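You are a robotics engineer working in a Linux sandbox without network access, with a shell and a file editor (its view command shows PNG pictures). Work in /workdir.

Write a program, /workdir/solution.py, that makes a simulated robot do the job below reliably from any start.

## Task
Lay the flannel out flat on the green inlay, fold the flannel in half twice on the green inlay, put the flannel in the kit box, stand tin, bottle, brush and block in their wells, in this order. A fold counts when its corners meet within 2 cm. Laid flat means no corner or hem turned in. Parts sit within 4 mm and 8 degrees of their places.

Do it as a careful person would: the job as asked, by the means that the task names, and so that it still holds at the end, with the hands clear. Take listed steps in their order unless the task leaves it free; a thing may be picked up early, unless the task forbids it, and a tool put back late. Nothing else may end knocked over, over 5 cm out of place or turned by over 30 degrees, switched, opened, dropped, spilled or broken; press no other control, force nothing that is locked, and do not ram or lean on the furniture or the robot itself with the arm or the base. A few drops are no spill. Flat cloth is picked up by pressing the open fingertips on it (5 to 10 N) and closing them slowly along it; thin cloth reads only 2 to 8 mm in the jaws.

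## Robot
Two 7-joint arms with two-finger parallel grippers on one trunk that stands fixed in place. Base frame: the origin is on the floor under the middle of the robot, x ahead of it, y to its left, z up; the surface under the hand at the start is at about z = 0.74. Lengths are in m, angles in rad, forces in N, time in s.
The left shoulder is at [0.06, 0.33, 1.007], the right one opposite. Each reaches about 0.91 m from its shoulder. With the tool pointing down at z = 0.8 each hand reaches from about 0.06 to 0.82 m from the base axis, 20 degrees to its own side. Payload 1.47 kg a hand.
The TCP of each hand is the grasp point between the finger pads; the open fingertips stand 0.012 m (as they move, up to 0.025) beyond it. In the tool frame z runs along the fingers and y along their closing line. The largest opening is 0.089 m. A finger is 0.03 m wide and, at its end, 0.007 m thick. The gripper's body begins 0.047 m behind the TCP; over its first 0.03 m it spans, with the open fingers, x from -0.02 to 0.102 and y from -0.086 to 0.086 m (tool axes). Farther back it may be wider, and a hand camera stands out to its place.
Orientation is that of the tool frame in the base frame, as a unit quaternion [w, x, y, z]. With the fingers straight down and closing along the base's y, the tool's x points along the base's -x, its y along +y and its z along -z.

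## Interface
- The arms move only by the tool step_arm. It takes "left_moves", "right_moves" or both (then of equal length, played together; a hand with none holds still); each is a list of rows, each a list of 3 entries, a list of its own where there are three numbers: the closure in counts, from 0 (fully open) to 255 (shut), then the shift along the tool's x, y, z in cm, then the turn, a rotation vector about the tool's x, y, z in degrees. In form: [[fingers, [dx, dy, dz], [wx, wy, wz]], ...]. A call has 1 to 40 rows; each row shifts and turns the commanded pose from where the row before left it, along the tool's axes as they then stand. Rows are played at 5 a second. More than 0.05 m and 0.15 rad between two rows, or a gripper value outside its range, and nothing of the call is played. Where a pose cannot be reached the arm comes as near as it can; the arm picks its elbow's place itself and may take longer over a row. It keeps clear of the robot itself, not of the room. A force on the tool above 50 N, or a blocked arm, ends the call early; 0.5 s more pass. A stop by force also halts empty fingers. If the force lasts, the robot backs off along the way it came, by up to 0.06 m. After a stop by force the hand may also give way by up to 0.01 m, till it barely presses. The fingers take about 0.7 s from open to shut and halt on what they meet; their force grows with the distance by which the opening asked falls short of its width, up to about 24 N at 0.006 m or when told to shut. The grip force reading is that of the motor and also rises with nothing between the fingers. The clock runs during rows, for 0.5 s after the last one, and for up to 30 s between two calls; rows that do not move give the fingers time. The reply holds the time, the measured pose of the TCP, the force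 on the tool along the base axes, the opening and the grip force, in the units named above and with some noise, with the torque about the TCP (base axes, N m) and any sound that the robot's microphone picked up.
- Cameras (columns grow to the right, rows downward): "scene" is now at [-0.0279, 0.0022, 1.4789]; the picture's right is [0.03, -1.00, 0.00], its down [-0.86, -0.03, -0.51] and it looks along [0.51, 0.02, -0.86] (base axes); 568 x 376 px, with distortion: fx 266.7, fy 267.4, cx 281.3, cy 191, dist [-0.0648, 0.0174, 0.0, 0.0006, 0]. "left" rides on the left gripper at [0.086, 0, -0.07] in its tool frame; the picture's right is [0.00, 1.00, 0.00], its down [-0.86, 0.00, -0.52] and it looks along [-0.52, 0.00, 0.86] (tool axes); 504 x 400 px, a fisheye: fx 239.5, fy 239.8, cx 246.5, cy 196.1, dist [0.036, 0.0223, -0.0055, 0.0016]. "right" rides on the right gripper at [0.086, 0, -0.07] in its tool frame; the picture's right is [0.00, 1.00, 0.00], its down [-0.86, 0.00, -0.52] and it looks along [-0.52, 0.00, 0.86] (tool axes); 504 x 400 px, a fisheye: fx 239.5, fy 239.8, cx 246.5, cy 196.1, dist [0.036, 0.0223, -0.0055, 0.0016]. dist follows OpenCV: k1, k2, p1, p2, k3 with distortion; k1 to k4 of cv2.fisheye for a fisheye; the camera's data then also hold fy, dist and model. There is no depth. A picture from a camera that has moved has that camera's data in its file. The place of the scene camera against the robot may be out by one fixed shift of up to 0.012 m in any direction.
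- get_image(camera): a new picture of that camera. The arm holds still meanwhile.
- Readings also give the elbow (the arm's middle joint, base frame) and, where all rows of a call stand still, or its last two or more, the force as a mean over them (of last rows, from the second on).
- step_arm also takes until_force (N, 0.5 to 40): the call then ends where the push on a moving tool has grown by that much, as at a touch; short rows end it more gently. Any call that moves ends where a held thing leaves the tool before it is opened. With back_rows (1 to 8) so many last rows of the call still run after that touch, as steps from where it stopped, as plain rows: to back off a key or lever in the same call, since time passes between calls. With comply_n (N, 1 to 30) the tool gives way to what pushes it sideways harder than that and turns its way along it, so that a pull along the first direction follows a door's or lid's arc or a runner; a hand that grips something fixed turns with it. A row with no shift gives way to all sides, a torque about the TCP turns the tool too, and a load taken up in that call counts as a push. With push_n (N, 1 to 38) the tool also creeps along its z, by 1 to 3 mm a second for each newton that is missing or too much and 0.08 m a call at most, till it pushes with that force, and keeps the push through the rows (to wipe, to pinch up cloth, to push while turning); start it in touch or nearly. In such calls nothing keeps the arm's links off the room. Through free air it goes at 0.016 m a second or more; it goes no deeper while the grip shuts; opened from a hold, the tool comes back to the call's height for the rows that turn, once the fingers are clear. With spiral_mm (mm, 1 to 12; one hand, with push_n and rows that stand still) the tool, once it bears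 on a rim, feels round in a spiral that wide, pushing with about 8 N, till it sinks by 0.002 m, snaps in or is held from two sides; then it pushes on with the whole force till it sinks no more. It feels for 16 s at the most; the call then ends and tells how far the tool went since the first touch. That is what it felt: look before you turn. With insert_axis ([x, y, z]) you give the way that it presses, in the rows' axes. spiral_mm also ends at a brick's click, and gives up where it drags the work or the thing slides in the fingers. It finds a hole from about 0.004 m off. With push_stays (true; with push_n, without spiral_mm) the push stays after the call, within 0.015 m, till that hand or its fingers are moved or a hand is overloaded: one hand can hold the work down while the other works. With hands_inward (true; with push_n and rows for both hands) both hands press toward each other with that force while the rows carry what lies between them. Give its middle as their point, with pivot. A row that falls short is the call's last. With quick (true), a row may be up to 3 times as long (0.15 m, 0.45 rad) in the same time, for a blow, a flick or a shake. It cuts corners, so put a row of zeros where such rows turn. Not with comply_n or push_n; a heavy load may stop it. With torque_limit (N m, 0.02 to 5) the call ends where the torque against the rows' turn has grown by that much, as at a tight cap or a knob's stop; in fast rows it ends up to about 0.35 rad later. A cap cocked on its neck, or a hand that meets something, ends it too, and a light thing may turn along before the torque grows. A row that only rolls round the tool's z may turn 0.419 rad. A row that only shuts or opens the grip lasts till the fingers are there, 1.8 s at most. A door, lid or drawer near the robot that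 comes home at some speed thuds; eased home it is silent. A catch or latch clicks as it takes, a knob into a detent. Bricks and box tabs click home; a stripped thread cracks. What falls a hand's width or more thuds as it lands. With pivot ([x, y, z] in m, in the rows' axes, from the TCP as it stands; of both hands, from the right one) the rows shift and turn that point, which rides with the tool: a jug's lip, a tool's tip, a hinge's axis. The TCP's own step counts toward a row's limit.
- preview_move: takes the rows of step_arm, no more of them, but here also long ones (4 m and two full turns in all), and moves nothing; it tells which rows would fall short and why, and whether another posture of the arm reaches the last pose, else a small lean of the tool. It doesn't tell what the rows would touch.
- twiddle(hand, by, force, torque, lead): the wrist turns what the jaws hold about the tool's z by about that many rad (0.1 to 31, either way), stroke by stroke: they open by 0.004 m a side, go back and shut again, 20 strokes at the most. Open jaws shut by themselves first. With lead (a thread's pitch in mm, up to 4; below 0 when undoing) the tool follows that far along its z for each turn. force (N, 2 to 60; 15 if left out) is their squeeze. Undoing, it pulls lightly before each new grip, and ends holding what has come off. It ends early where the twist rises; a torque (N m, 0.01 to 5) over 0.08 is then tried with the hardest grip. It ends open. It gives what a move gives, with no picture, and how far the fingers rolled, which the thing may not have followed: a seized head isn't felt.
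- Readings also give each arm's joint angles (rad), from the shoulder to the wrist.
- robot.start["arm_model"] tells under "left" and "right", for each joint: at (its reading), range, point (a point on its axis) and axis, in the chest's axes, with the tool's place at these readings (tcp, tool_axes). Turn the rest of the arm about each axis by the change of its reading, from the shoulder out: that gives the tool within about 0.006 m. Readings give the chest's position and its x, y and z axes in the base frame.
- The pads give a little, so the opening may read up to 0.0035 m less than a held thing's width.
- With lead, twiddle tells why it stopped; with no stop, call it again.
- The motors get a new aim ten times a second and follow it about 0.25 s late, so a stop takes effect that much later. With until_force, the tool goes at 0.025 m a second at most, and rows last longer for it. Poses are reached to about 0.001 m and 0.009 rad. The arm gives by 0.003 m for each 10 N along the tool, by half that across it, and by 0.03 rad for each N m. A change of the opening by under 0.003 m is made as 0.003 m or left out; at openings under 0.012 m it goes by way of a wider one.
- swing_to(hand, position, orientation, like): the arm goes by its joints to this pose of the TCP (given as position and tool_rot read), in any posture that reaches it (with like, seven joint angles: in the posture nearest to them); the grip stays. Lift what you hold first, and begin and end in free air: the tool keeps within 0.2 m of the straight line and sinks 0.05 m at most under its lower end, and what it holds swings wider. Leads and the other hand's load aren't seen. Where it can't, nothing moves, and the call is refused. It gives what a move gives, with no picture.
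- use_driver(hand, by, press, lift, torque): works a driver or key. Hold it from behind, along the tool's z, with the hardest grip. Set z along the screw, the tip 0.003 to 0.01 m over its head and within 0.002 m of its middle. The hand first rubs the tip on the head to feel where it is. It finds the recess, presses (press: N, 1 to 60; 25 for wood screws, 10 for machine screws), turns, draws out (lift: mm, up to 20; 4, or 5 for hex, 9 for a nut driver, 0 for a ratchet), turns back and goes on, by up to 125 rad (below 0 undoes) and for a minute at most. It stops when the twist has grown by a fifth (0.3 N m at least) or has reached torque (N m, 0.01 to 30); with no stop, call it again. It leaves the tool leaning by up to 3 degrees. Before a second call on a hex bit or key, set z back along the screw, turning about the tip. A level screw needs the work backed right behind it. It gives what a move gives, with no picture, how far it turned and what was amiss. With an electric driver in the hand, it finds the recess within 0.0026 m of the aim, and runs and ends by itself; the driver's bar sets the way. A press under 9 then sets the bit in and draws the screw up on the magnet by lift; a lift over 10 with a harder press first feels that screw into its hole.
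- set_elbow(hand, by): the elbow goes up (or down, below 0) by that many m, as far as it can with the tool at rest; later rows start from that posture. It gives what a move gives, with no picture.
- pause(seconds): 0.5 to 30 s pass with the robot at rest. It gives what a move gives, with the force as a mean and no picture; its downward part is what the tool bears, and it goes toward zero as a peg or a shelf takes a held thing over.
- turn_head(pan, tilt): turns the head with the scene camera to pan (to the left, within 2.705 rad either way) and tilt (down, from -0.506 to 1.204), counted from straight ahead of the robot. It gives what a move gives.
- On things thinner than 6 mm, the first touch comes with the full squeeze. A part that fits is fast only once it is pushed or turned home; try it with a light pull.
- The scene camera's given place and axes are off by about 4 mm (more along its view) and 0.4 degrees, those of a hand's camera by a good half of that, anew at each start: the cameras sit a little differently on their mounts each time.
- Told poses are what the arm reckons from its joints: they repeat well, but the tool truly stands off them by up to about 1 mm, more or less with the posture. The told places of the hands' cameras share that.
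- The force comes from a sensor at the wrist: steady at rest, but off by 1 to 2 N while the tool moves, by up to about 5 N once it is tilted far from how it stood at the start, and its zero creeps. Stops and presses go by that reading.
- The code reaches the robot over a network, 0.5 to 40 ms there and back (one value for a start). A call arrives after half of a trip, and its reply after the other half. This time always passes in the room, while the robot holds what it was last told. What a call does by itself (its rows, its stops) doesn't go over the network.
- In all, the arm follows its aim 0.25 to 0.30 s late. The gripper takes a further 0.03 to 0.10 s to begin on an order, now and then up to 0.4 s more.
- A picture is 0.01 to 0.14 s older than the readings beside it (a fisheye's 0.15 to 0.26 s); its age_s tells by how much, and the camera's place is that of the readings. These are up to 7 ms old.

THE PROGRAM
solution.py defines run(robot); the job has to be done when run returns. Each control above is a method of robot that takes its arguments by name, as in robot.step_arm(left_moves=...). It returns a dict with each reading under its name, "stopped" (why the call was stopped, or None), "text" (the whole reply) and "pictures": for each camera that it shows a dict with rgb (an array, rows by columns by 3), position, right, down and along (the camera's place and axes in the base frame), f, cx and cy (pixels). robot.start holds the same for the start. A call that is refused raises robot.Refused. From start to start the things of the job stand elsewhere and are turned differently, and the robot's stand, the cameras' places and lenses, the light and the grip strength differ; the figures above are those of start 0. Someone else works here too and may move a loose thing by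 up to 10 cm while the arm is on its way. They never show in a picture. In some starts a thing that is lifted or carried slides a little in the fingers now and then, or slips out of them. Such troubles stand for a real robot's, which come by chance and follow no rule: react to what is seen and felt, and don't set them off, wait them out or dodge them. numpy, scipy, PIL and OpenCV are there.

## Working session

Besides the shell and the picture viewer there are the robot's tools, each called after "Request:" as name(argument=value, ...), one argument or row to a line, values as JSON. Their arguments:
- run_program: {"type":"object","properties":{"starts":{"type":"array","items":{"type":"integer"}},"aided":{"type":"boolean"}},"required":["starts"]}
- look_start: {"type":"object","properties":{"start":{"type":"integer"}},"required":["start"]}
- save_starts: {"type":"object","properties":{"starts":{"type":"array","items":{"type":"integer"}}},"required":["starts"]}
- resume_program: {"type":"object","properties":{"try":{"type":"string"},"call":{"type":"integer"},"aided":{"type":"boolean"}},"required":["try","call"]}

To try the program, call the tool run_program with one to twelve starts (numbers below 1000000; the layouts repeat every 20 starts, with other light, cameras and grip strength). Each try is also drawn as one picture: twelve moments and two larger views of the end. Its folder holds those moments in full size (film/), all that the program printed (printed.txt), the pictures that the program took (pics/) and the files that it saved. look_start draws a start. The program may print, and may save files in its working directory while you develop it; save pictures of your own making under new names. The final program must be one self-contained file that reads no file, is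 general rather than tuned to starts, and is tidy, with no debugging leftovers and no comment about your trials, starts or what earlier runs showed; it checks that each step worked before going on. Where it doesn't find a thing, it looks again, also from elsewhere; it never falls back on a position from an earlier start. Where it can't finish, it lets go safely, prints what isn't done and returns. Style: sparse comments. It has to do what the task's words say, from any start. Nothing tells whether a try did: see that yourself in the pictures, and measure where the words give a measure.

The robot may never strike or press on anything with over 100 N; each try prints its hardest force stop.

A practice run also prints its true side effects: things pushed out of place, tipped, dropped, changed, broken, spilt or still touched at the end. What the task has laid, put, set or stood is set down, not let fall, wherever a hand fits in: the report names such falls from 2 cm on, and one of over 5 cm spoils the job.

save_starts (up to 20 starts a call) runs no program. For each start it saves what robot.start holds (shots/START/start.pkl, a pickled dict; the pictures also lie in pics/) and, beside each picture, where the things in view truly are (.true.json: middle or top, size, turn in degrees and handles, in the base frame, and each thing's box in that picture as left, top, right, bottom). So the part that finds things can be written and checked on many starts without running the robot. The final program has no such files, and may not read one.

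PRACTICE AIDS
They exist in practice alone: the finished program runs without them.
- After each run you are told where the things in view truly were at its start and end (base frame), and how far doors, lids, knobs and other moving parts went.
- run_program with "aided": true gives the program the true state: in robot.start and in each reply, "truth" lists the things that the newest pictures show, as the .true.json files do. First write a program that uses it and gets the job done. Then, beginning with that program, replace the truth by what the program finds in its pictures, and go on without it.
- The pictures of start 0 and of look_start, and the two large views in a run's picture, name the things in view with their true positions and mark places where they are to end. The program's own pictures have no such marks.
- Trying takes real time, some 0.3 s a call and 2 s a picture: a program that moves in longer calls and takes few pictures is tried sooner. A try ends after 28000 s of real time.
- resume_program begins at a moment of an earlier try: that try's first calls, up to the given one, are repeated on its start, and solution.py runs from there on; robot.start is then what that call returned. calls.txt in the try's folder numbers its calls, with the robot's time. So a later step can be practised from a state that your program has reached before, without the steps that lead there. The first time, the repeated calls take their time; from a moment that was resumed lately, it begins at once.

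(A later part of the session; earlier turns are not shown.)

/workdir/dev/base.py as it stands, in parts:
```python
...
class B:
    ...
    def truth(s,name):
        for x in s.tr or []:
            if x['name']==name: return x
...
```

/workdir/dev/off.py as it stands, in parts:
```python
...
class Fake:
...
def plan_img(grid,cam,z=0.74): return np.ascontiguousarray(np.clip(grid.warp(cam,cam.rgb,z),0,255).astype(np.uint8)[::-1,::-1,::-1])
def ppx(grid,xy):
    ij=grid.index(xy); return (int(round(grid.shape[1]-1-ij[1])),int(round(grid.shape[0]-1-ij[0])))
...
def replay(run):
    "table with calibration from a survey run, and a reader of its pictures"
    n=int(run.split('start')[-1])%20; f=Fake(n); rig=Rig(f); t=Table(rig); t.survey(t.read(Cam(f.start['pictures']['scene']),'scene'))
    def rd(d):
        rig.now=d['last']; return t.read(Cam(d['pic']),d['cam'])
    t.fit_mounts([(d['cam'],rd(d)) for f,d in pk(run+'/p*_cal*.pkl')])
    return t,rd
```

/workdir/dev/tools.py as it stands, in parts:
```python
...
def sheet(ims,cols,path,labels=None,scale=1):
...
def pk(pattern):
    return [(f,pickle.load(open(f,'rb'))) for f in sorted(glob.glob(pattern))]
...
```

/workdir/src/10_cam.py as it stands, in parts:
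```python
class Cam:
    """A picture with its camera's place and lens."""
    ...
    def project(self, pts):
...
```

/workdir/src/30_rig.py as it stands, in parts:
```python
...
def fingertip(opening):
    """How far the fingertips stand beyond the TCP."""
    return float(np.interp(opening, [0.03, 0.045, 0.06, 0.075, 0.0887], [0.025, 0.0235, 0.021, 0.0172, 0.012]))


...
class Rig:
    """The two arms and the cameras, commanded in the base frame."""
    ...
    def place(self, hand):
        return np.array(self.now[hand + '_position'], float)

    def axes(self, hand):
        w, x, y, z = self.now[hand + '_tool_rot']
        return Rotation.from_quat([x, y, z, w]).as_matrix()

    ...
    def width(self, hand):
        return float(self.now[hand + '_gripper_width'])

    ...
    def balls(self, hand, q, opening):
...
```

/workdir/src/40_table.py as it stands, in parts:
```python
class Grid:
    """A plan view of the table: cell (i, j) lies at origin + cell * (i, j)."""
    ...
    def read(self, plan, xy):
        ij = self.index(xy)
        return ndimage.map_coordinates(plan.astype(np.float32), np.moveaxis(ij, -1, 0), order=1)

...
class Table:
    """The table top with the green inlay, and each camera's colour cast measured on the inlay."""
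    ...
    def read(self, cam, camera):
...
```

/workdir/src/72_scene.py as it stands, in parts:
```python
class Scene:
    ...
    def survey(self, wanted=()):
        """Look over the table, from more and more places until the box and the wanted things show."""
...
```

```bash
cd /workdir && cat dev/e5.py dev/e6.py; echo ------; cat dev/e14.py; echo ------; cat dev/p1.py dev/e15.py; cat dev/tools.py
```

```text
def run(robot):
    STATE['truth']=robot.start['truth']; L=layout(robot); rig=Rig(robot); t=Table(rig)
    t.survey(t.read(Cam(robot.start['pictures']['scene']),'scene')); G=t.mid; T=t.z
    W,SH,NR=[(0.03,0.6,2),(0.04,0.6,3),(0.03,0.9,0),(0.03,0.9,3)][L%4]; log('variant',W,SH,NR)
    def parkway(h):
        p=at([G[0]-0.06,G[1]+(0.27 if h=='left' else -0.27)],T+0.24); return (p,rig.easy(h,p,90))
    def overview(h,xy,tag):
        p=at(xy+[0,0.03],T+0.35); o='right' if h=='left' else 'left'
        ways={h:[(p,rig.easy(h,p,90),0.03)]}
        if rig.opening[o]>0: ways[o]=[parkway(o)]
        rig.fly(ways); STATE['tag']=tag; cam=t.look(h); corners()
        return Shape(t.grid,cloth_plan(t,cam)[0])
    def refine(shape,h,tip):
        STATE['tag']='close'; m,known=cloth_plan(t,t.look(h))
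        near=known&(np.linalg.norm(t.grid.xy-tip,axis=-1)<0.09)
        s=Shape(t.grid,largest(np.where(near,m,shape.mask)))
        c=min(s.tips(),key=lambda c:norm(c[0]-tip))
        return s,(c[0] if norm(c[0]-tip)<0.03 else tip)
    def pinch(shape,spots):
        "spots: hand -> (tip, heading)"
        R={h:rig.easy(h,at(p,T+0.03),hd,toward(hd)) for h,(p,hd) in spots.items()}
        ok=rig.fly({h:[(at(p,T+0.11),R[h],W)] for h,(p,hd) in spots.items()})
        if not ok: log('NOT THERE'); return False
        P={}
        for h,(p,hd) in spots.items():
            shape,p=refine(shape,h,p); P[h]=shape.pinch_near(p,across(toward(hd)),W,SH)
            C=corners(False); k=np.argmin(np.linalg.norm(C[:,:2]-p,axis=1)); log('   tip',h,p,'corner',k,norm(C[k,:2]-p),'inset',norm(P[h]-p),'lean',aim_of(R[h])[1])
        todo=list(spots)
        for attempt in range(3):
            tipz=lambda h: at(P[h],T+0.004)-TIP*R[h][:,2]+UP*0.015*abs(R[h][2,0])
            rig.move({h:[(tipz(h)+UP*0.03,R[h],W),(tipz(h),None)] for h in todo},step=0.03)
            rows=[W,W]+list(np.linspace(W,0.014,NR+1)[1:])+[0,0]
            rig.call('step_arm',push_n=7,**{h+'_moves':[[counts(w),[0,0,0],[0,0,0]] for w in rows] for h in todo})
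            for h in todo: rig.opening[h]=0.0
            rig.move({h:[(rig.place(h)+UP*0.015,None)] for h in todo})
            log('   PINCH',attempt,{h:rig.width(h) for h in todo})
            todo=[h for h in todo if rig.width(h)<0.0012]
            if not todo: return True
            for h in todo: P[h]=P[h]+0.008*unit(shape.mid-P[h])
        return False
    def release(hands,d):
        rig.move({h:[(None,None,0.025),(rig.place(h)+at(d*0.02,0.02),None),(rig.place(h)+at(d*0.03,0.1),None)] for h in hands})
    def stretch_lay(span):
        x0,y=G[0]-0.21,G[1]+0.0
        e=bearing(rig.place('left')-rig.place('right')); hd={h:90+wrap(aim_of(rig.axes(h))[0]-e) for h in HANDS}; sg={'left':1,'right':-1}
        def way(x,s,z): return {h:(p,rig.easy(h,p,hd[h])) for h in HANDS for p in [at([x,y+sg[h]*s/2],T+z)]}
        def along(L): return {h:[w[h] for w in L] for h in HANDS}
        s=max(0.17,span-0.02)
        ways=along([{h:(rig.place(h)+UP*0.12,None) for h in HANDS},way(x0,s,0.39)])
        log('   gap',rig.rehearse(rig.route(ways))[0])
        if rig.move(ways,step=0.04): return False
        why=rig.move(along([way(x0,0.45,0.39)]),step=0.02,until_force=2.0); corners(); snap(rig,'scene','taut')
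        if why and 'left the tool' in why: return False
        s=norm(rig.place('left')-rig.place('right'))-0.008; log('   span',span,s)
        rig.move(along([way(x0-0.02,s,0.33),way(x0+0.10,s,0.20),way(x0+0.23,s,0.08),way(x0+0.34,s,0.032)]),step=0.035)
        return True
    shape=overview('left',G,'start')
    for n in range(2):
        tips=shape.tips()
        tip,inw,ang=min(tips,key=lambda c:shape.cover(c[0],0.05)+0.05*sum(0<norm(c[0]-o[0])<0.07 for o in tips)) if n==0 else max(tips,key=lambda c:norm(c[0]-A))
        az=rig.azimuth('left',tip); hd=bearing(-inw); flip=0
        if abs(wrap(hd-az))>160: hd+=180; flip=180
        if not pinch(shape,{'left':(tip,hd)}): return
        a=G+[-0.17,-0.16]; d=toward(58); hd=58+flip
        pts=[at(a,T+0.47),at(a+d*0.40,T+0.07),at(a+d*0.47,T+0.036)]
        rig.move({'left':[(rig.place('left')+UP*0.15,None)]+[(p,rig.easy('left',p,hd)) for p in pts]},step=0.04)
        A=rig.place('left')[:2]
        p=at(A-d*0.31+[0,-0.05],T+0.27); rig.fly({'right':[(p,rig.easy('right',p,-60),0.03)]})
        STATE['tag']='cone'; shape=Shape(t.grid,cloth_plan(t,t.look('right'))[0]); corners()
        rs=[norm(c[0]-A) for c in shape.tips(150)]; log('   radii',np.array(rs))
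        if max(rs)>0.36: break
        release(['left'],d); shape=overview('left',G,'again')
    c=min(shape.tips(150),key=lambda c:abs(norm(c[0]-A)-0.285)*2+shape.cover(c[0],0.04))
    e=bearing(A-c[0])
    if not pinch(shape,{'right':(c[0],e)}): return
    span=norm(rig.place('left')-rig.place('right'))
    for n in range(3):
        stretch_lay(span); release(HANDS,toward(0))
        shape=overview('left',G+[-0.03,0],'laid%d'%n)
        if n==2 or true('flannel')['lies_open']>0.97: break
        tips=[c for c in shape.tips(125)]
        def cost(a,b):
            m=(a[0]+b[0])/2
            return abs(norm(a[0]-b[0])-SIDE)*3+m[0]*1.5+abs(a[2]-90)/200+abs(b[2]-90)/200+(norm(a[0]-b[0])<0.19)
        a,b=min([(a,b) for a in tips for b in tips if a[0][1]>b[0][1]],key=lambda ab:cost(*ab))
        e=bearing(a[0]-b[0]); log('   pair',a[0],b[0],norm(a[0]-b[0]))
        hl=e if abs(wrap(e-rig.azimuth('left',a[0])))<160 else e+180
        if not pinch(shape,{'left':(a[0],hl),'right':(b[0],e)}): return
        span=norm(rig.place('left')-rig.place('right'))
def run(robot):
    rig,t=boot(robot,8); G=t.mid; T=t.z; sg={'left':1,'right':-1}
    def overview(tag):
        p=at(G+[-0.11,0],T+0.36); q=at(G+[-0.1,-0.27],T+0.24)
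        rig.fly({'left':[(p,aim(0,(13,0)),0.03)],'right':[(q,aim(0),0.03)]}); snap(rig,'left',tag); return corners()
    def spots(a,b,mid,ins,side=0.014):
        e=unit(a-b); n=across(e); n*=np.sign(n@(mid-a))
        return {'left':a-e*side+n*ins,'right':b+e*side+n*ins},bearing(e),n
    def pinch(P,hd,W):
        R={h:rig.easy(h,at(P[h],T+0.03),hd,toward(hd)) for h in P}
        rig.fly({h:[(at(P[h],T+0.11),R[h],W)] for h in P})
        tipz=lambda h: at(P[h],T+0.004)-TIP*R[h][:,2]+UP*0.015*abs(R[h][2,0])
        rig.move({h:[(tipz(h)+UP*0.03,R[h],W),(tipz(h),None)] for h in P},step=0.03)
        snap(rig,'right','down')
        rig.call('step_arm',push_n=7,**{h+'_moves':[[counts(w),[0,0,0],[0,0,0]] for w in [W,W,0,0]] for h in P})
        for h in P: rig.opening[h]=0.0
        rig.move({h:[(rig.place(h)+UP*0.015,None)] for h in P})
        snap(rig,'right','pinched'); corners()
    snap(rig,'left','x'); C=corners()[:,:2]
    o=np.argsort(C[:,0]); near=sorted(o[:2],key=lambda k:-C[k,1]); W=0.03
    P,hd,n=spots(C[near[0]],C[near[1]],C.mean(0),0.020); pinch(P,hd,W)
    s=norm(rig.place('left')-rig.place('right')); x1=G[0]+0.12; y=G[1]
    def along(L): return {h:[(p,rig.easy(h,p,90)) for x,z in L for p in [at([x,y+sg[h]*s/2],T+z)]] for h in HANDS}
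    rig.move(along([(x1-0.2,0.2),(x1-0.1,0.36),(x1,0.35)]),step=0.04); corners(); snap(rig,'scene','taut')
    rig.move(along([(x1-0.01,0.30),(x1-0.11,0.19),(x1-0.22,0.08),(x1-0.31,0.032)]),step=0.035); corners(); snap(rig,'right','laid')
    rig.call('step_arm',push_n=5,**{h+'_moves':[[counts(w),(rig.axes(h).T@[dx,0,0]).tolist(),[0,0,0]] for w,dx in [(0,0),(0,0),(0.014,-0.7),(0.022,-0.4),(0.03,-0.4),(0.038,-0.4),(0.038,0)]] for h in HANDS})
    for h in HANDS: rig.opening[h]=0.038
    snap(rig,'right','open'); corners()
    rig.move({h:[(rig.place(h)+[0.0,0,0.08],None)] for h in HANDS}); snap(rig,'right','up')
    C=overview('flat')[:,:2]
    o=np.argsort(C[:,0]); near=sorted(o[:2],key=lambda k:-C[k,1]); far=sorted(o[2:],key=lambda k:-C[k,1])
    P,hd,n=spots(C[far[0]],C[far[1]],C.mean(0),0.005); Q,hq,_=spots(C[near[0]],C[near[1]],C.mean(0),0.012); pinch(P,hd,W)
    us=np.linspace(0,1,9)[1:]; D=norm(P['left']-Q['left'])
    rig.move({h:[(at(P[h]+(Q[h]-P[h])*(1-np.cos(np.pi*u))/2,T+0.027+0.005*u+D*0.40*np.sin(np.pi*u)),aim(hd)) for u in us] for h in HANDS},step=0.03); corners()
    snap(rig,'right','over')
    rig.move({h:[(None,None,0.03)] for h in HANDS},rest=1); snap(rig,'right','open'); corners()
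    rig.move({h:[(rig.place(h)+at(n*0.04,0),None)] for h in HANDS},step=0.015); snap(rig,'right','swept'); corners()
    rig.move({h:[(rig.place(h)+[0.0,0,0.08],None)] for h in HANDS}); snap(rig,'right','up')
    C=overview('fold')
------
def run(robot):
    rig,t=boot(robot,8); G=t.mid; T=t.z; sg={'left':1,'right':-1}
    def tcp(xy,z,R): return at(xy,T+z)-TIP*R[:,2]-0.015*R[:,0]*np.clip(-R[2,0]*12,-1,1)
    def reach(h,xy,z,hd,lean):
        out=toward(rig.azimuth(h,xy))
        for more in sorted(range(-30,45,3),key=abs):
            R=aim(hd,lean+more*out); q=rig.posture(h,tcp(xy,z,R),R)
            if q is not None and q[3]>0.75 and rig.chain[h].frames(q)[2][3][1]>rig.wall+0.135: break
        return tcp(xy,z,R),R
    def pair(mid,z,ang,span,lean=15,roll=0):
        e=toward(ang); narrow=span<0.2
        return {h:reach(h,mid+sg[h]*e*span/2,z,ang+(90-90*sg[h])*narrow,-sg[h]*e*lean*narrow+roll*across(e)) for h in HANDS}
    def along(L): return {h:[w[h] for w in L] for h in HANDS}
    def go(L,**k):
        g,q=rig.rehearse(rig.route(along(L))); log('  gap',g,*[np.round(x,2) for x in (q or {}).values()])
        if g<0.002 or rig.move(along(L),**k): raise Trouble('go')
    def pinch(pose,need,F=10,W=0.04):
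        todo=list(HANDS)
        for n in range(3):
            rig.move({h:[(pose[h][0]+UP*0.035,pose[h][1],W),(pose[h][0],None)] for h in todo},step=0.03)
            rig.call('step_arm',push_n=F,**{h+'_moves':[[counts(w),[0,0,0],[0,0,0]] for w in [W]*2+list(np.linspace(W,0.0135,4)[1:])+[0,0]] for h in todo})
            for h in todo: rig.opening[h]=0.0
            corners()
            rig.move({h:[(pose[h][0]+UP*0.045,pose[h][1])] for h in todo},rest=3)
            log('PINCH',{h:rig.width(h) for h in todo}); snap(rig,'left','pinched'); corners()
            todo=[h for h in todo if rig.width(h)<need[h]]
            if not todo or n==2: return
            rig.move({h:[pose[h]] for h in todo},step=0.012)
            rig.call('step_arm',push_n=6,**{h+'_moves':[[counts(w),[0,0,0],[0,0,0]] for w in [0.0]+list(np.linspace(0.014,W+0.004,4))+[W+0.004]] for h in todo})
            for h in todo: rig.opening[h]=W+0.004
    def clear():
        rig.fly({'right':[(at([G[0]-0.1,G[1]-0.33],T+0.24),aim(-45),0.04)],'left':[(at([G[0]-0.1,G[1]+0.2],T+0.24),aim(45),0.04)]})
    def view(tag):
        clear(); rig.fly({'left':[(at(G+[-0.12,0],T+0.22),aim(0,(13,0)),0.04)]}); snap(rig,'left',tag); C=corners()[:,:2]; clear(); return C
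    def arrive(pose):
        for h in ('right','left'): rig.fly({h:[(pose[h][0]+UP*0.08,pose[h][1],0.04)]})
    LAY=[(0.0,0.15),(0.10,0.115),(0.17,0.07),(0.215,0.033),(0.24,0.008)]
    snap(rig,'left','x'); C=corners()[:,:2]; clear()
    for n in range(2):
        d0,d1=norm(C[0]-C[2]),norm(C[1]-C[3]); log('DIAG',d0,d1)
        if abs(d0-d1)<0.004: break
        a,b=(C[1],C[3]) if d1<d0 else (C[2],C[0]); e=unit(a-b); pull=abs(d0-d1)/4+0.004
        def spot(s,z): return {h:reach(h,p+sg[h]*e*(s-0.03),z,bearing(e)-90*np.sign(bearing(e)-90+1e-6)*-1,np.zeros(2)) for h,p in zip(HANDS,(a,b))}
        for h in ('right','left'): rig.fly({h:[spot(0,0.08)[h]+(0.02,)]})
        rig.move(along([spot(0,0.003)]),step=0.03)
        rig.move(along([spot(0,0.003)]*2+[spot(pull,0.003)]*3),step=0.003,push_n=6); corners()
        rig.move({h:[(rig.place(h)+UP*0.08,None)] for h in HANDS},step=0.02); C=view('sq')
    log('DIAG',norm(C[0]-C[2]),norm(C[1]-C[3]))
    a,b=(C[1]+C[2])/2,(C[0]+C[3])/2; ang=bearing(a-b); S=norm(a-b)-0.026; mid=(a+b)/2+[-0.002,0]
    arrive(pair(mid,0.003,ang,S)); pinch(pair(mid,0.003,ang,S),{'right':0.0012,'left':0.0012},8)
    v=toward(-65); m0=G+[-0.04,0]-v*0.16
    go([pair(mid,0.10,ang,S)]+[pair(mid+(m0-mid)*u,0.175,ang+(25-ang)*u,S) for u in np.linspace(0,1,7)],step=0.03,rate=0.08); snap(rig,'left','hang'); corners()
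    go([pair(m0+v*u,z,25,S,roll=r) for (u,z),r in zip(LAY,(0,0,5,10,15))],step=0.025)
    rig.move({h:[(None,None,0.02),(rig.place(h)+at(v*0.02,0.03),None),(rig.place(h)+at(v*0.02,0.08),None)] for h in HANDS})
    C=view('f1')
    if DRY: C=np.array([G+[-0.04,0]-v*0.075+toward(25)*k*0.155 for k in (-1,1,1,-1)])
    a,b=(C[1]+C[2])/2,(C[0]+C[3])/2; e=unit(a-b); d=-across(e); m=(a+b)/2+d*min(0,*[(c-(a+b)/2)@d for c in [(C[0]+C[1])/2,(C[3]+C[2])/2]])
    S=0.142; mid=m+d*(0.004+S/2)-e*0.002; ang=bearing(-d)
    arrive(pair(mid,0.003,ang,S)); pinch(pair(mid,0.003,ang,S),{'left':0.0026,'right':0.0012})
    m0=np.array([G[0]-0.21,G[1]-0.05]); v=toward(0)
    go([pair(mid,0.09,ang,S),pair(mid,0.17,ang,S),pair(m0-v*0.01,0.175,90,S)],step=0.03); snap(rig,'left','hang'); corners()
    go([pair(m0+v*u,z,90,S) for u,z in LAY],step=0.025); snap(rig,'left','laid'); corners()
    m1=m0+v*0.24
    if not DRY and np.ptp(corners(False)[:,:2],axis=0).max()>0.05: return
    rig.move({h:[(None,None,0.02),(None,None),(rig.place(h)+UP*0.07,None)] for h in HANDS}); snap(rig,'right','free'); corners()
    rig.call('pause',seconds=2); snap(rig,'left','free'); corners()
    pinch(pair(m1+v*0.002,0.003,90,S),{'left':0.0026,'right':0.0012},F=6,W=0.03)
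    B=np.array([0.423,-0.146]); A=93; w=toward(A-90)
    go([pair(m1-v*0.05,0.12,90,S),pair(m1-v*0.12,0.20,90,S)],step=0.03); snap(rig,'left','hang'); corners()
    go([pair(B-w*0.13,0.20,A,S)],step=0.03); snap(rig,'scene','carried'); corners()
    go([pair(B+w*u,z,A,S) for u,z in [(-0.13,0.15),(-0.05,0.12),(0.0,0.075),(0.04,0.035),(0.07,0.012)]],step=0.02); snap(rig,'left','inbox'); corners()
    rig.move({h:[(None,None,0.02),(None,None),(rig.place(h)+UP*0.08,None)] for h in HANDS}); snap(rig,'left','free'); corners()
    clear()
    rig.fly({'right':[(at(B+[-0.05,0],T+0.2),aim(0))]}); snap(rig,'right','end'); corners()
DRY=False
------
sg={'left':1,'right':-1}; DRY=False
def setup(robot,n):
    global rig,t,G,T
    rig,t=boot(robot,n); G=t.mid; T=t.z
def tcp(xy,z,R): return at(xy,T+z)-TIP*R[:,2]-0.015*R[:,0]*np.clip(-R[2,0]*12,-1,1)
def reach(h,xy,z,hd,lean):
    out=toward(rig.azimuth(h,xy))
    for more in sorted(range(-30,45,3),key=abs):
        R=aim(hd,lean+more*out); q=rig.posture(h,tcp(xy,z,R),R)
        if q is not None and q[3]>0.75 and rig.chain[h].frames(q)[2][3][1]>rig.wall+0.135: break
    return tcp(xy,z,R),R
def pair(mid,z,ang,span,lean=15,roll=0):
    e=toward(ang); narrow=span<0.2
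    return {h:reach(h,mid+sg[h]*e*span/2,z,ang+(90-90*sg[h])*narrow,-sg[h]*e*lean*narrow+roll*across(e)) for h in HANDS}
def along(L): return {h:[w[h] for w in L] for h in HANDS}
def go(L,**k):
    g,q=rig.rehearse(rig.route(along(L))); log('  gap',g)
    if g<0.002 or rig.move(along(L),**k): raise Trouble('go')
def clear():
    rig.fly({'right':[(at([G[0]-0.1,G[1]-0.33],T+0.24),aim(-45),0.04)],'left':[(at([G[0]-0.1,G[1]+0.2],T+0.24),aim(45),0.04)]})
W=0.036; ROLL=7; FOLLOW=1.0; F=7
def run(robot):
    setup(robot,8); v=toward(0); S=0.138
    edge={}
    for h in HANDS:
        STATE['tag']='see'; cam=t.look(h); m,known=cloth_plan(t,cam); y=0.154+sg[h]*0.062
        pts=t.grid.xy[m&(abs(t.grid.xy[...,1]-y)<0.008)]; x=pts[:,0].max(); c=cam.pos; edge[h]=np.array([c[0]+(x-c[0])*(1-0.01/(c[2]-T)),0.154+sg[h]*S/2]); log(h,x,edge[h])
    corners(); mid=(edge['left']+edge['right'])/2+v*(0.005-W/2); ang=bearing(edge['left']-edge['right']); v=toward(ang-90)
    go([{h:p+(W,) for h,p in pair(mid,0.04,ang,S,roll=ROLL).items()},pair(mid,0.006,ang,S,roll=ROLL)],step=0.02)
    ws=[W,W]+list(np.linspace(W,0.0135,5)[1:])+[0,0,0]
    go2=[{h:p+(w,) for h,p in pair(mid-v*FOLLOW*(W-max(w,0.008))/2,0.006,ang,S,roll=ROLL).items()} for w in ws]
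    rig.move(along(go2),push_n=F); snap(rig,'left','shut'); corners()
    m1=mid-v*FOLLOW*(W-0.008)/2; S-=0.004
    go([pair(m1-v*0.01,0.045,ang,S)],rest=2); snap(rig,'left','pinched'); snap(rig,'right','pinched'); corners()
    go([pair(m1-v*0.05,0.12,90,S),pair(m1-v*0.12,0.19,90,S)],step=0.03); snap(rig,'left','hang'); C=corners()
    if np.ptp(C,axis=0).max()>0.06: return
    B=np.array([0.423,-0.146]); A=93; w=toward(A-90)
    go([pair(B-w*0.13,0.19,A,S)],step=0.03); corners()
    go([pair(B+w*u,z,A,S) for u,z in [(-0.13,0.14),(-0.05,0.11),(0.0,0.07),(0.03,0.035),(0.05,0.016)]],step=0.02); snap(rig,'left','inbox'); corners()
    rig.move({h:[(None,None,0.025),(None,None),(rig.place(h)+UP*0.08,None)] for h in HANDS}); snap(rig,'left','free'); corners()
    clear()
    rig.fly({'right':[(at(B+[-0.05,0],T+0.2),aim(0))]}); snap(rig,'right','end'); corners()
import sys,json,pickle,glob,os
import numpy as np, cv2
exec(open('/workdir/dev/cam.py').read())
def loadpic(path):
    path=path.replace('.png','')
    d=json.load(open(path+'.json')); d['rgb']=cv2.imread(path+'.png')[...,::-1].copy(); return d
def truth(i):
    T={}
    for cam in ['scene','left','right']:
        for t in json.load(open(f'/workdir/shots/{i}/pics/000_{cam}.true.json'))['things']:
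            T.setdefault(t['name']+(' top' if 'top' in t and t['name']=='kit box' else ''),t)
    return T
def ortho(c,x0,x1,y0,y1,res,z=0.74):
    X,Y=np.meshgrid(np.arange(x1,x0,-res),np.arange(y1,y0,-res),indexing='ij')
    uv=c.project(np.stack([X,Y,X*0+z],-1)).astype(np.float32)
    return cv2.remap(c.rgb,uv[...,0],uv[...,1],cv2.INTER_CUBIC)[...,::-1].copy()
def sheet(ims,cols,path,labels=None,scale=1):
    ims=[cv2.resize(i,None,fx=scale,fy=scale,interpolation=cv2.INTER_AREA if scale<1 else cv2.INTER_CUBIC) if scale!=1 else i.copy() for i in ims]
    h=max(i.shape[0] for i in ims); w=max(i.shape[1] for i in ims)
    rows=(len(ims)+cols-1)//cols
    out=np.zeros((rows*h,cols*w,3),np.uint8)
    for k,i in enumerate(ims):
        if i.ndim==2: i=cv2.cvtColor(i,cv2.COLOR_GRAY2BGR)
        if labels: cv2.putText(i,str(labels[k]),(3,14),0,0.5,(0,0,255),1,cv2.LINE_AA)
        out[k//cols*h:k//cols*h+i.shape[0],k%cols*w:k%cols*w+i.shape[1]]=i
    cv2.imwrite(path,out)
def pk(pattern):
    return [(f,pickle.load(open(f,'rb'))) for f in sorted(glob.glob(pattern))]
def pksheet(pattern,cols,scale=1,path='/tmp/a.png'):
    L=pk(pattern); sheet([d['pic']['rgb'][...,::-1] for f,d in L],cols,path,[f.split('start')[-1][:-4] for f,d in L],scale)
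```

```bash
cd /workdir && for s in 0 2 9; do echo == $s; grep -n -i -E "force|block|SHORT|refus" runs/021_start$s/log.txt | cut -c1-260 | head -12; done; ls runs/021_start9 | head -20; head -c 600 runs/021_start9/calls.txt
```

```text
== 0
41:SURVEY [0.376, -0.275] 251.4828 ('tin', [0.623, -0.3223, 0.7645], 'tilt 5.8 match 0.69', ('err', [0.0, 2.7, 1.5], 0)) ('bottle', [0.6237, -0.4096, 0.753], 'tilt 98.0 match 0.81', ('err', [0.7, 0.4, 2.0], 90)) ('brush', [0.6343, -0.2083, 0.7754], 'tilt 2.2 m
70:# 62 step_arm  t=89.9 (4) stopped in row 11 (right hand): the force on the tool changed by as much as was asked; the commanded pose now   r [0.4889, -0.2433, 0.8106] F[-0.2, 0.0, -0.1] w0.0448/22.5
91:# 78 swing_to  t=116.3 (6) stopped (right hand): the arm was blocked; the commanded pose is now the measured one ['stops so far: 1'] r [0.6296, -0.438, 0.8648] F[0.2, 0.1, 0.1] w0.0887/0.1
92:# 79 swing_to  t=117.4 (2) stopped (right hand): the arm was blocked (forearm on something outside); the commanded pose is now the measur ['hardest press of base, trunk or arm so far: 40 N', 'stops so far: 2'] r [0.6341, -0.4301, 0.8704] F[-0.2, 0.4, -0.1] 
103:# 87 swing_to  t=131.4 (6) stopped (right hand): the arm was blocked; the commanded pose is now the measured one ['hardest press of base, trunk or arm so far: 40 N', 'stops so far: 3'] r [0.6254, -0.4404, 0.8619] F[0.0, 0.0, 0.3] w0.0887/0.1
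104:# 88 swing_to  t=132.6 (2) stopped (right hand): the arm was blocked (forearm on something outside); the commanded pose is now the measur ['hardest press of base, trunk or arm so far: 47 N', 'stops so far: 4'] r [0.6331, -0.4285, 0.8706] F[0.0, 0.1, -0.2] 
115:# 96 swing_to  t=146.3 (5) stopped (right hand): the arm was blocked; the commanded pose is now the measured one ['hardest press of base, trunk or arm so far: 47 N', 'stops so far: 5'] r [0.6218, -0.4449, 0.8587] F[-0.1, 0.5, 0.2] w0.0887/0.1
116:# 97 swing_to  t=147.3 (2) stopped (right hand): the arm was blocked; the commanded pose is now the measured one ['hardest press of base, trunk or arm so far: 47 N', 'stops so far: 6'] r [0.6244, -0.4421, 0.8607] F[-0.3, 0.3, 0.3] w0.0887/0.0
128:# 106 swing_to  t=162.7 (5) stopped (right hand): the arm was blocked (forearm on something outside); the commanded pose is now the measur ['hardest press of base, trunk or arm so far: 50 N', 'stops so far: 7'] r [0.6273, -0.4298, 0.8649] F[0.2, -6.2, -1.0
129:# 107 swing_to  t=163.8 (1) stopped (right hand): the arm was blocked (forearm on something outside); the commanded pose is now the measur ['hardest press of base, trunk or arm so far: 51 N', 'stops so far: 8'] r [0.6319, -0.4243, 0.8686] F[-0.1, -1.8, -1.
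140:# 115 swing_to  t=179.5 (8) stopped (right hand): the arm was blocked; the commanded pose is now the measured one ['hardest press of base, trunk or arm so far: 51 N', 'stops so far: 9'] r [0.6215, -0.4433, 0.8579] F[-0.3, 0.1, 0.1] w0.0887/0.1
141:# 116 swing_to  t=180.7 (2) stopped (right hand): the arm was blocked; the commanded pose is now the measured one ['hardest press of base, trunk or arm so far: 51 N', 'stops so far: 10'] r [0.6257, -0.4366, 0.8633] F[-0.1, 0.3, 0.1] w0.0887/0.1
== 2
41:SURVEY [0.424, -0.314] 270.187 ('tin', [0.6223, -0.355, 0.7636], 'tilt 3.8 match 0.77', ('err', [1.3, -0.0, 0.6], 0)) ('bottle', [0.6158, -0.4715, 0.7506], 'tilt 97.7 match 0.90', ('err', [-0.2, -0.5, -0.4], 90)) ('brush', [0.6464, -0.253, 0.7756], 'tilt 1.
89:SURVEY [0.424, -0.313] 270.2808 ('tin', [0.5216, -0.2462, 0.7649], 'tilt 1.7 match 0.73', ('err', [0.6, -0.2, -0.1], 0)) ('bottle', [0.6159, -0.4718, 0.7485], 'tilt 97.7 match 0.92', ('err', [-0.1, -0.8, -2.5], 90)) ('brush', [0.6466, -0.253, 0.7756], 'tilt
131:# 108 swing_to  t=193.7 (28) stopped (right hand): the arm was blocked (hand on something outside); the commanded pose is now the measured  ['hardest press of base, trunk or arm so far: 33 N', 'stops so far: 1'] r [0.6031, -0.4847, 0.8705] F[0.0, -0.4, -0.
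132:# 109 swing_to  t=195.7 (3) stopped (right hand): the arm was blocked (hand on something outside); the commanded pose is now the measured  ['hardest press of base, trunk or arm so far: 53 N', 'stops so far: 2'] r [0.6099, -0.4669, 0.8768] F[-0.6, -0.7, 0.5
156:# 126 step_arm  t=259.4 (12) stopped in row 20 (right hand): the force on the tool changed by as much as was asked; the commanded pose now  ['hardest press of base, trunk or arm so far: 53 N', 'stops so far: 2'] r [0.6162, 0.0485, 0.7842] F[0.0, -0.8, 0.8]
180:# 144 step_arm  t=294.6 (9) stopped in row 25 (right hand): the force on the tool changed by as much as was asked; the commanded pose now  ['hardest press of base, trunk or arm so far: 53 N', 'stops so far: 2'] r [0.5207, -0.2965, 0.8095] F[0.3, -0.1, 0.1]
213:# 168 step_arm  t=330.9 (5) stopped in row 12 (right hand): the force on the tool changed by as much as was asked; the commanded pose now  ['hardest press of base, trunk or arm so far: 53 N', 'stops so far: 2'] r [0.5222, -0.3425, 0.8139] F[0.0, 0.0, -0.6]
232:INSPECT ('block', [0.5858, -0.2029, 0.7676], 'tilt 54.6 match 0.94', ('err', [-0.2, 0.1, 0.6], 55))
241:HELD [-1.027, -0.763, 1.913] [-0.151, 1.403, 0.104] 1.0456 ('block', [0.5858, -0.2029, 0.7676], 'tilt 54.6 match 0.94', ('err', [-0.2, 0.1, 0.6], 55))
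245:HELD [-1.937, 0.049, 3.241] [-0.358, 0.914, 0.247] 0.9808 ('block', [0.6188, 0.0701, 0.7952], 'tilt 0.4 match 0.94', ('err', [-0.2, 0.1, 1.2], 1))
246:# 192 step_arm  t=369.9 (5) stopped in row 14 (right hand): the force on the tool changed by as much as was asked; the commanded pose now  ['hardest press of base, trunk or arm so far: 53 N', 'stops so far: 2'] r [0.6146, 0.0563, 0.7918] F[0.2, -0.2, 1.0] 
255:INSPECT ('block', [0.6221, 0.0695, 0.7694], 'tilt 0.2 match 0.90', ('err', [0.1, 0.5, -0.6], 0))
== 9
42:SURVEY [0.45, -0.158] 192.9317 ('tin', [0.6572, -0.2908, 0.7625], 'tilt 17.7 match 0.75', ('err', [0.2, 1.2, 0.5], 15)) ('bottle', [0.7137, -0.0584, 0.754], 'tilt 91.2 match 0.93', ('err', [-0.3, 0.6, 3.0], 90)) ('brush', [0.6695, -0.1079, 0.7766], 'tilt 2.
71:# 63 step_arm  t=94.6 (6) stopped in row 15 (right hand): the force on the tool changed by as much as was asked; the commanded pose now   r [0.6206, 0.0607, 0.7871] F[0.0, -0.2, 0.6] w0.0448/26.3
132:# 104 step_arm  t=166.6 (7) stopped in row 20 (right hand): the force on the tool changed by as much as was asked; the commanded pose now   r [0.6193, 0.0619, 0.7676] F[-0.1, -0.2, 1.2] w0.0216/26.1
155:# 121 step_arm  t=197.6 (4) stopped in row 12 (right hand): the force on the tool changed by as much as was asked; the commanded pose now   r [0.599, 0.0574, 0.7858] F[-2.0, -0.8, 1.2] w0.022/26.9
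179:# 139 step_arm  t=228.6 (3) stopped in row 10 (right hand): the force on the tool changed by as much as was asked; the commanded pose now   r [0.4889, -0.2491, 0.8273] F[-0.3, 0.6, 0.9] w0.022/25.9
213:# 164 step_arm  t=273.8 (7) stopped in row 25 (right hand): the force on the tool changed by as much as was asked; the commanded pose now   r [0.4422, -0.2582, 0.7984] F[-0.1, 0.2, 0.5] w0.034/21.2
232:INSPECT ('block', [0.641, -0.0597, 0.7758], 'tilt 0.6 match 0.95', ('err', [1.0, 0.3, -0.2], 0))
241:HELD [-0.195, 1.028, -0.534] [-0.074, -1.184, -0.0] 1.019 ('block', [0.641, -0.0597, 0.7758], 'tilt 0.0 match 0.95', ('err', [1.0, 0.3, -0.2], 0))
245:HELD [0.789, 1.222, -1.998] [-0.389, 0.342, 0.0] 1.0346 ('block', [0.3955, -0.2662, 0.8127], 'tilt 0.8 match 0.95', ('err', [0.5, 0.8, -0.3], 1))
247:   SHORT {'right': 0.004} ["right joints allow a turn about the tool's z of: [3.142, -3.84]", 'the right forearm leant on something, up to 39 N', 'hardest press of base, trunk or arm so far: 39 N'] [0.827, -0.23, -0.686, 2.676, -0.23, 0.649, 0.119]
248:# 189 step_arm  t=314.2 (5) stopped in row 11 (right hand): the force on the tool changed by as much as was asked; the commanded pose now  ['hardest press of base, trunk or arm so far: 39 N'] r [0.3986, -0.2703, 0.8189] F[-0.3, 0.2, 1.0] w0.0248/26.0
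252:# 192 step_arm  t=322.6 (2) stopped in row 5 (right hand): the arm was blocked (forearm on something outside); the commanded pose is now t ['hardest press of base, trunk or arm so far: 67 N', 'stops so far: 1'] r [0.3925, -0.2682, 0.8389] F[-0.1, 0.0, 0.4]
calls.txt
film
film.png
log.txt
p003_cal.pkl
p005_cal.pkl
p007_cal.pkl
p009_cal.pkl
p011_cal.pkl
p013_cal.pkl
p015_cal.pkl
p018_cal.pkl
p020_cal.pkl
p022_cal.pkl
p024_cal.pkl
p026_cal.pkl
p028_cal.pkl
p030_cal.pkl
p034_cal.pkl
p037_survey.pkl
1 4.0 s step_arm
2 5.7 s step_arm
3 5.7 s get_image
4 8.1 s step_arm
5 8.1 s get_image
6 10.2 s swing_to
7 10.2 s get_image
8 12.6 s step_arm
9 12.6 s get_image
10 16.3 s swing_to
11 16.3 s get_image
12 18.7 s step_arm
13 18.7 s get_image
14 20.6 s step_arm
15 20.7 s get_image
16 22.8 s step_arm
17 24.3 s step_arm
18 24.3 s get_image
19 26.8 s step_arm
20 26.8 s get_image
21 28.6 s step_arm
22 28.6 s get_image
23 31.0 s step_arm
24 31.0 s get_image
25 33.4 s step_arm
26 33.4 s get_image
27 35.7 s step_arm
28 35.8 s get_image
29 38.1 s step_arm
30 38.1 s get_image
31 41.1 s swing_to
32 42.3 s s
```

```bash
cd /workdir && cat > /tmp/w.py <<'E'
exec(open('/workdir/dev/off.py').read())
ims=[]
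for i in range(20):
    f=Fake(i); rig=Rig(f); t=Table(rig); cam=t.read(Cam(f.start['pictures']['scene']),'scene'); t.survey(cam)
    G=truth(i)['green inlay']['top']
    print(i,np.round(G[:2],3),round(rig.wall-G[1],3), end=' | ')
    if i in (0,9,13,2): 
        g=Grid((G[0]-0.45,G[1]-0.95),(G[0]+0.6,G[1]-0.3),0.002); im=plan_img(g,cam)
        for y in (-0.68,-0.70,-0.72):
            cv2.line(im,ppx(g,(G[0]-0.45,G[1]+y)),ppx(g,(G[0]-0.35,G[1]+y)),(0,0,255),1)
        ims.append(im)
sheet(ims,4,'/tmp/a.png',None,0.9)
E
python3 /tmp/w.py
```

```text
0 [0.47 0.1 ] -0.696 | 1 [0.47 0.15] -0.69 | 2 [0.52 0.05] -0.694 | 3 [0.47 0.15] -0.694 | 4 [0.47 0.1 ] -0.708 | 5 [0.57 0.05] -0.694 | 6 [0.62 0.2 ] -0.676 | 7 [0.47 0.15] -0.682 | 8 [0.52 0.2 ] -0.692 | 9 [0.52 0.2 ] -0.684 | 10 [0.52 0.15] -0.686 | 11 [0.47 0.15] -0.694 | 12 [0.47 0.15] -0.69 | 13 [0.47 0.2 ] -0.688 | 14 [0.52 0.2 ] -0.7 | 15 [0.52 0.1 ] -0.696 | 16 [0.57 0.15] -0.682 | 17 [0.47 0.15] -0.69 | 18 [0.47 0.15] -0.698 | 19 [0.52 0.15] -0.686 | 
```

View /tmp/a.png

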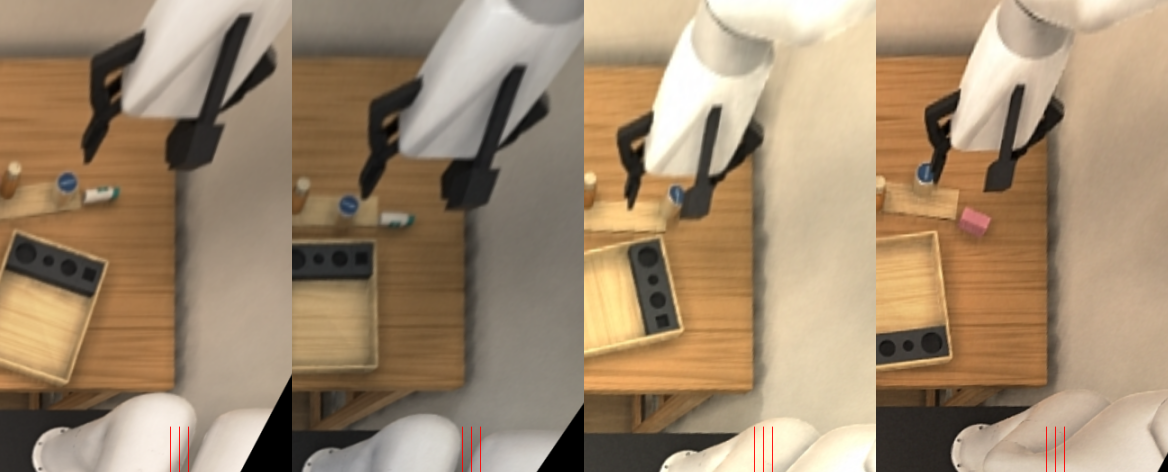

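```bash
cd /workdir && cat > /tmp/w.py <<'E'
exec(open('/workdir/dev/off.py').read())
def show(n,q,w=0.03):
    f=Fake(n); rig=Rig(f); G=truth(n)['green inlay']['top']
    b,r=rig.balls('right',np.array(q),w); y=b[:,1]-r-G[1]; k=np.argsort(y)[:4]
    print(n,np.round(q,2),[(int(i),round(y[i],3),np.round(b[i]-[G[0],G[1],0],2).tolist()) for i in k])
show(9,[0.827, -0.23, -0.686, 2.676, -0.23, 0.649, 0.119])
for n,ks in ((0,(80,89,98)),(2,(110,111)),(9,(186,187,193,194,195,196))):
    for f,d in pk('/workdir/runs/021_start%d/p*.pkl'%n):
        k=int(f.split('/p')[-1][:3])
        if k in ks: print(k,end=' '); show(n,d['last']['right_joint angles'])
E
python3 /tmp/w.py; sed -n 236,256p runs/021_start9/log.txt | cut -c1-200
```

```text
9 [ 0.83 -0.23 -0.69  2.68 -0.23  0.65  0.12] [(18, np.float64(-0.683), [-0.45, -0.57, 1.3]), (17, np.float64(-0.64), [-0.39, -0.57, 1.35]), (14, np.float64(-0.607), [-0.22, -0.56, 1.13]), (16, np.float64(-0.606), [-0.33, -0.55, 1.27])]
187 9 [ 0.83 -0.25 -0.66  2.66 -0.25  0.7   0.15] [(18, np.float64(-0.685), [-0.46, -0.57, 1.3]), (17, np.float64(-0.641), [-0.4, -0.57, 1.35]), (16, np.float64(-0.605), [-0.34, -0.55, 1.27]), (14, np.float64(-0.601), [-0.21, -0.56, 1.14])]
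195 9 [ 0.26 -0.3  -0.02  2.67 -0.01  0.77 -1.94] [(18, np.float64(-0.651), [-0.5, -0.54, 1.3]), (17, np.float64(-0.597), [-0.44, -0.53, 1.36]), (14, np.float64(-0.575), [-0.24, -0.53, 1.16]), (13, np.float64(-0.568), [-0.2, -0.52, 1.11])]
# 182 step_arm  t=298.0 (1)   r [0.6408, -0.06, 0.8609] F[-0.2, 0.2, 0.5] w0.0412/0.1
# 183 step_arm  t=302.6 (5)   r [0.6407, -0.06, 0.7996] F[0.3, 0.1, 0.7] w0.0412/0.1
# 184 step_arm  t=304.9 (3)   r [0.6407, -0.06, 0.7996] F[-0.1, 0.1, 1.0] w0.0248/25.8
PICK True
# 185 get_image right t=None (1)  
HELD [-0.195, 1.028, -0.534] [-0.074, -1.184, -0.0] 1.019 ('block', [0.641, -0.0597, 0.7758], 'tilt 0.0 match 0.95', ('err', [1.0, 0.3, -0.2], 0))
# 186 step_arm  t=310.5 (9)  ['hardest press of base, trunk or arm so far: 38 N'] r [0.3955, -0.2663, 0.8365] F[0.0, 0.0, 0.7] w0.0248/26.3
CARRY True
# 187 get_image right t=None (2)  
HELD [0.789, 1.222, -1.998] [-0.389, 0.342, 0.0] 1.0346 ('block', [0.3955, -0.2662, 0.8127], 'tilt 0.8 match 0.95', ('err', [0.5, 0.8, -0.3], 1))
# 188 step_arm  t=311.5 (2)  ['hardest press of base, trunk or arm so far: 39 N'] r [0.3994, -0.2723, 0.831] F[-0.1, -0.1, 0.5] w0.0248/25.7
   SHORT {'right': 0.004} ["right joints allow a turn about the tool's z of: [3.142, -3.84]", 'the right forearm leant on something, up to 39 N', 'hardest press of base, trunk or arm so far: 39 N'] [0
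# 189 step_arm  t=314.2 (5) stopped in row 11 (right hand): the force on the tool changed by as much as was asked; the commanded pose now  ['hardest press of base, trunk or arm so far: 39 N'] r [0.398
# 190 step_arm  t=319.9 (12) stopped in row 3 (right hand): it sank and bears again, or is held from two sides; the commanded pose is now t ['hardest press of base, trunk or arm so far: 39 N'] r [0.39
INSERT True
# 191 step_arm  t=321.2 (2)  ['hardest press of base, trunk or arm so far: 39 N'] r [0.3956, -0.2715, 0.8018] F[0.1, 0.3, 0.7] w0.034/0.0
# 192 step_arm  t=322.6 (2) stopped in row 5 (right hand): the arm was blocked (forearm on something outside); the commanded pose is now t ['hardest press of base, trunk or arm so far: 67 N', 'stops s
# 193 swing_to  t=325.6 (4)  ['hardest press of base, trunk or arm so far: 67 N', 'stops so far: 1'] r [0.3832, -0.2485, 0.8645] F[-0.1, 0.3, 0.5] w0.034/0.0
# 194 step_arm  t=326.7 (1)  ['hardest press of base, trunk or arm so far: 67 N', 'stops so far: 1'] r [0.3833, -0.2484, 0.8645] F[0.1, 0.0, 0.6] w0.0887/0.0
# 195 get_image right t=None (1)  
# 196 step_arm  t=329.3 (4)  ['hardest press of base, trunk or arm so far: 67 N', 'stops so far: 1'] r [0.422, -0.2642, 0.8651] F[-0.3, 0.4, 0.3] w0.0887/0.0
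```

```bash
cd /workdir && cat > /tmp/w.py <<'E'
exec(open('/workdir/dev/off.py').read())
t,rd=replay('/workdir/runs/021_start4')
L=pk('/workdir/runs/021_start4/p*_held.pkl'); L=[L[k] for k in (0,3,5,7)]+pk('/workdir/runs/021_start4/p*_box.pkl')[:1]+pk('/workdir/runs/021_start4/p*_pre.pkl')[:1]
ims=[]
for f,d in L:
    cam=rd(d); rig=t.rig; p,R=rig.place('right'),rig.axes('right'); w=rig.width('right'); im=cv2.resize(cam.rgb[...,::-1],None,fx=1,fy=1).copy()
    for s in (-1,1):
        tip=fingertip(w)
        V=np.array([(x,s*(w/2+y),z) for x in (-0.015,0.015) for y,z in ((0,tip),(0.007,tip),(0,tip-0.05),(0.02,tip-0.05))])
        px=cam.project(p+V@R.T); cv2.polylines(im,[cv2.convexHull(np.int32(np.round(px)))],True,(0,0,255),1)
    ims.append(im[130:,30:470]); print(f[-14:],w)
sheet(ims,3,'/tmp/a.png',None,1.1)
E
python3 /tmp/w.py
```

```text
/p060_held.pkl 0.045
/p079_held.pkl 0.0443
/p103_held.pkl 0.022
/p127_held.pkl 0.0335
4/p044_box.pkl 0.0887
4/p056_pre.pkl 0.0601
```

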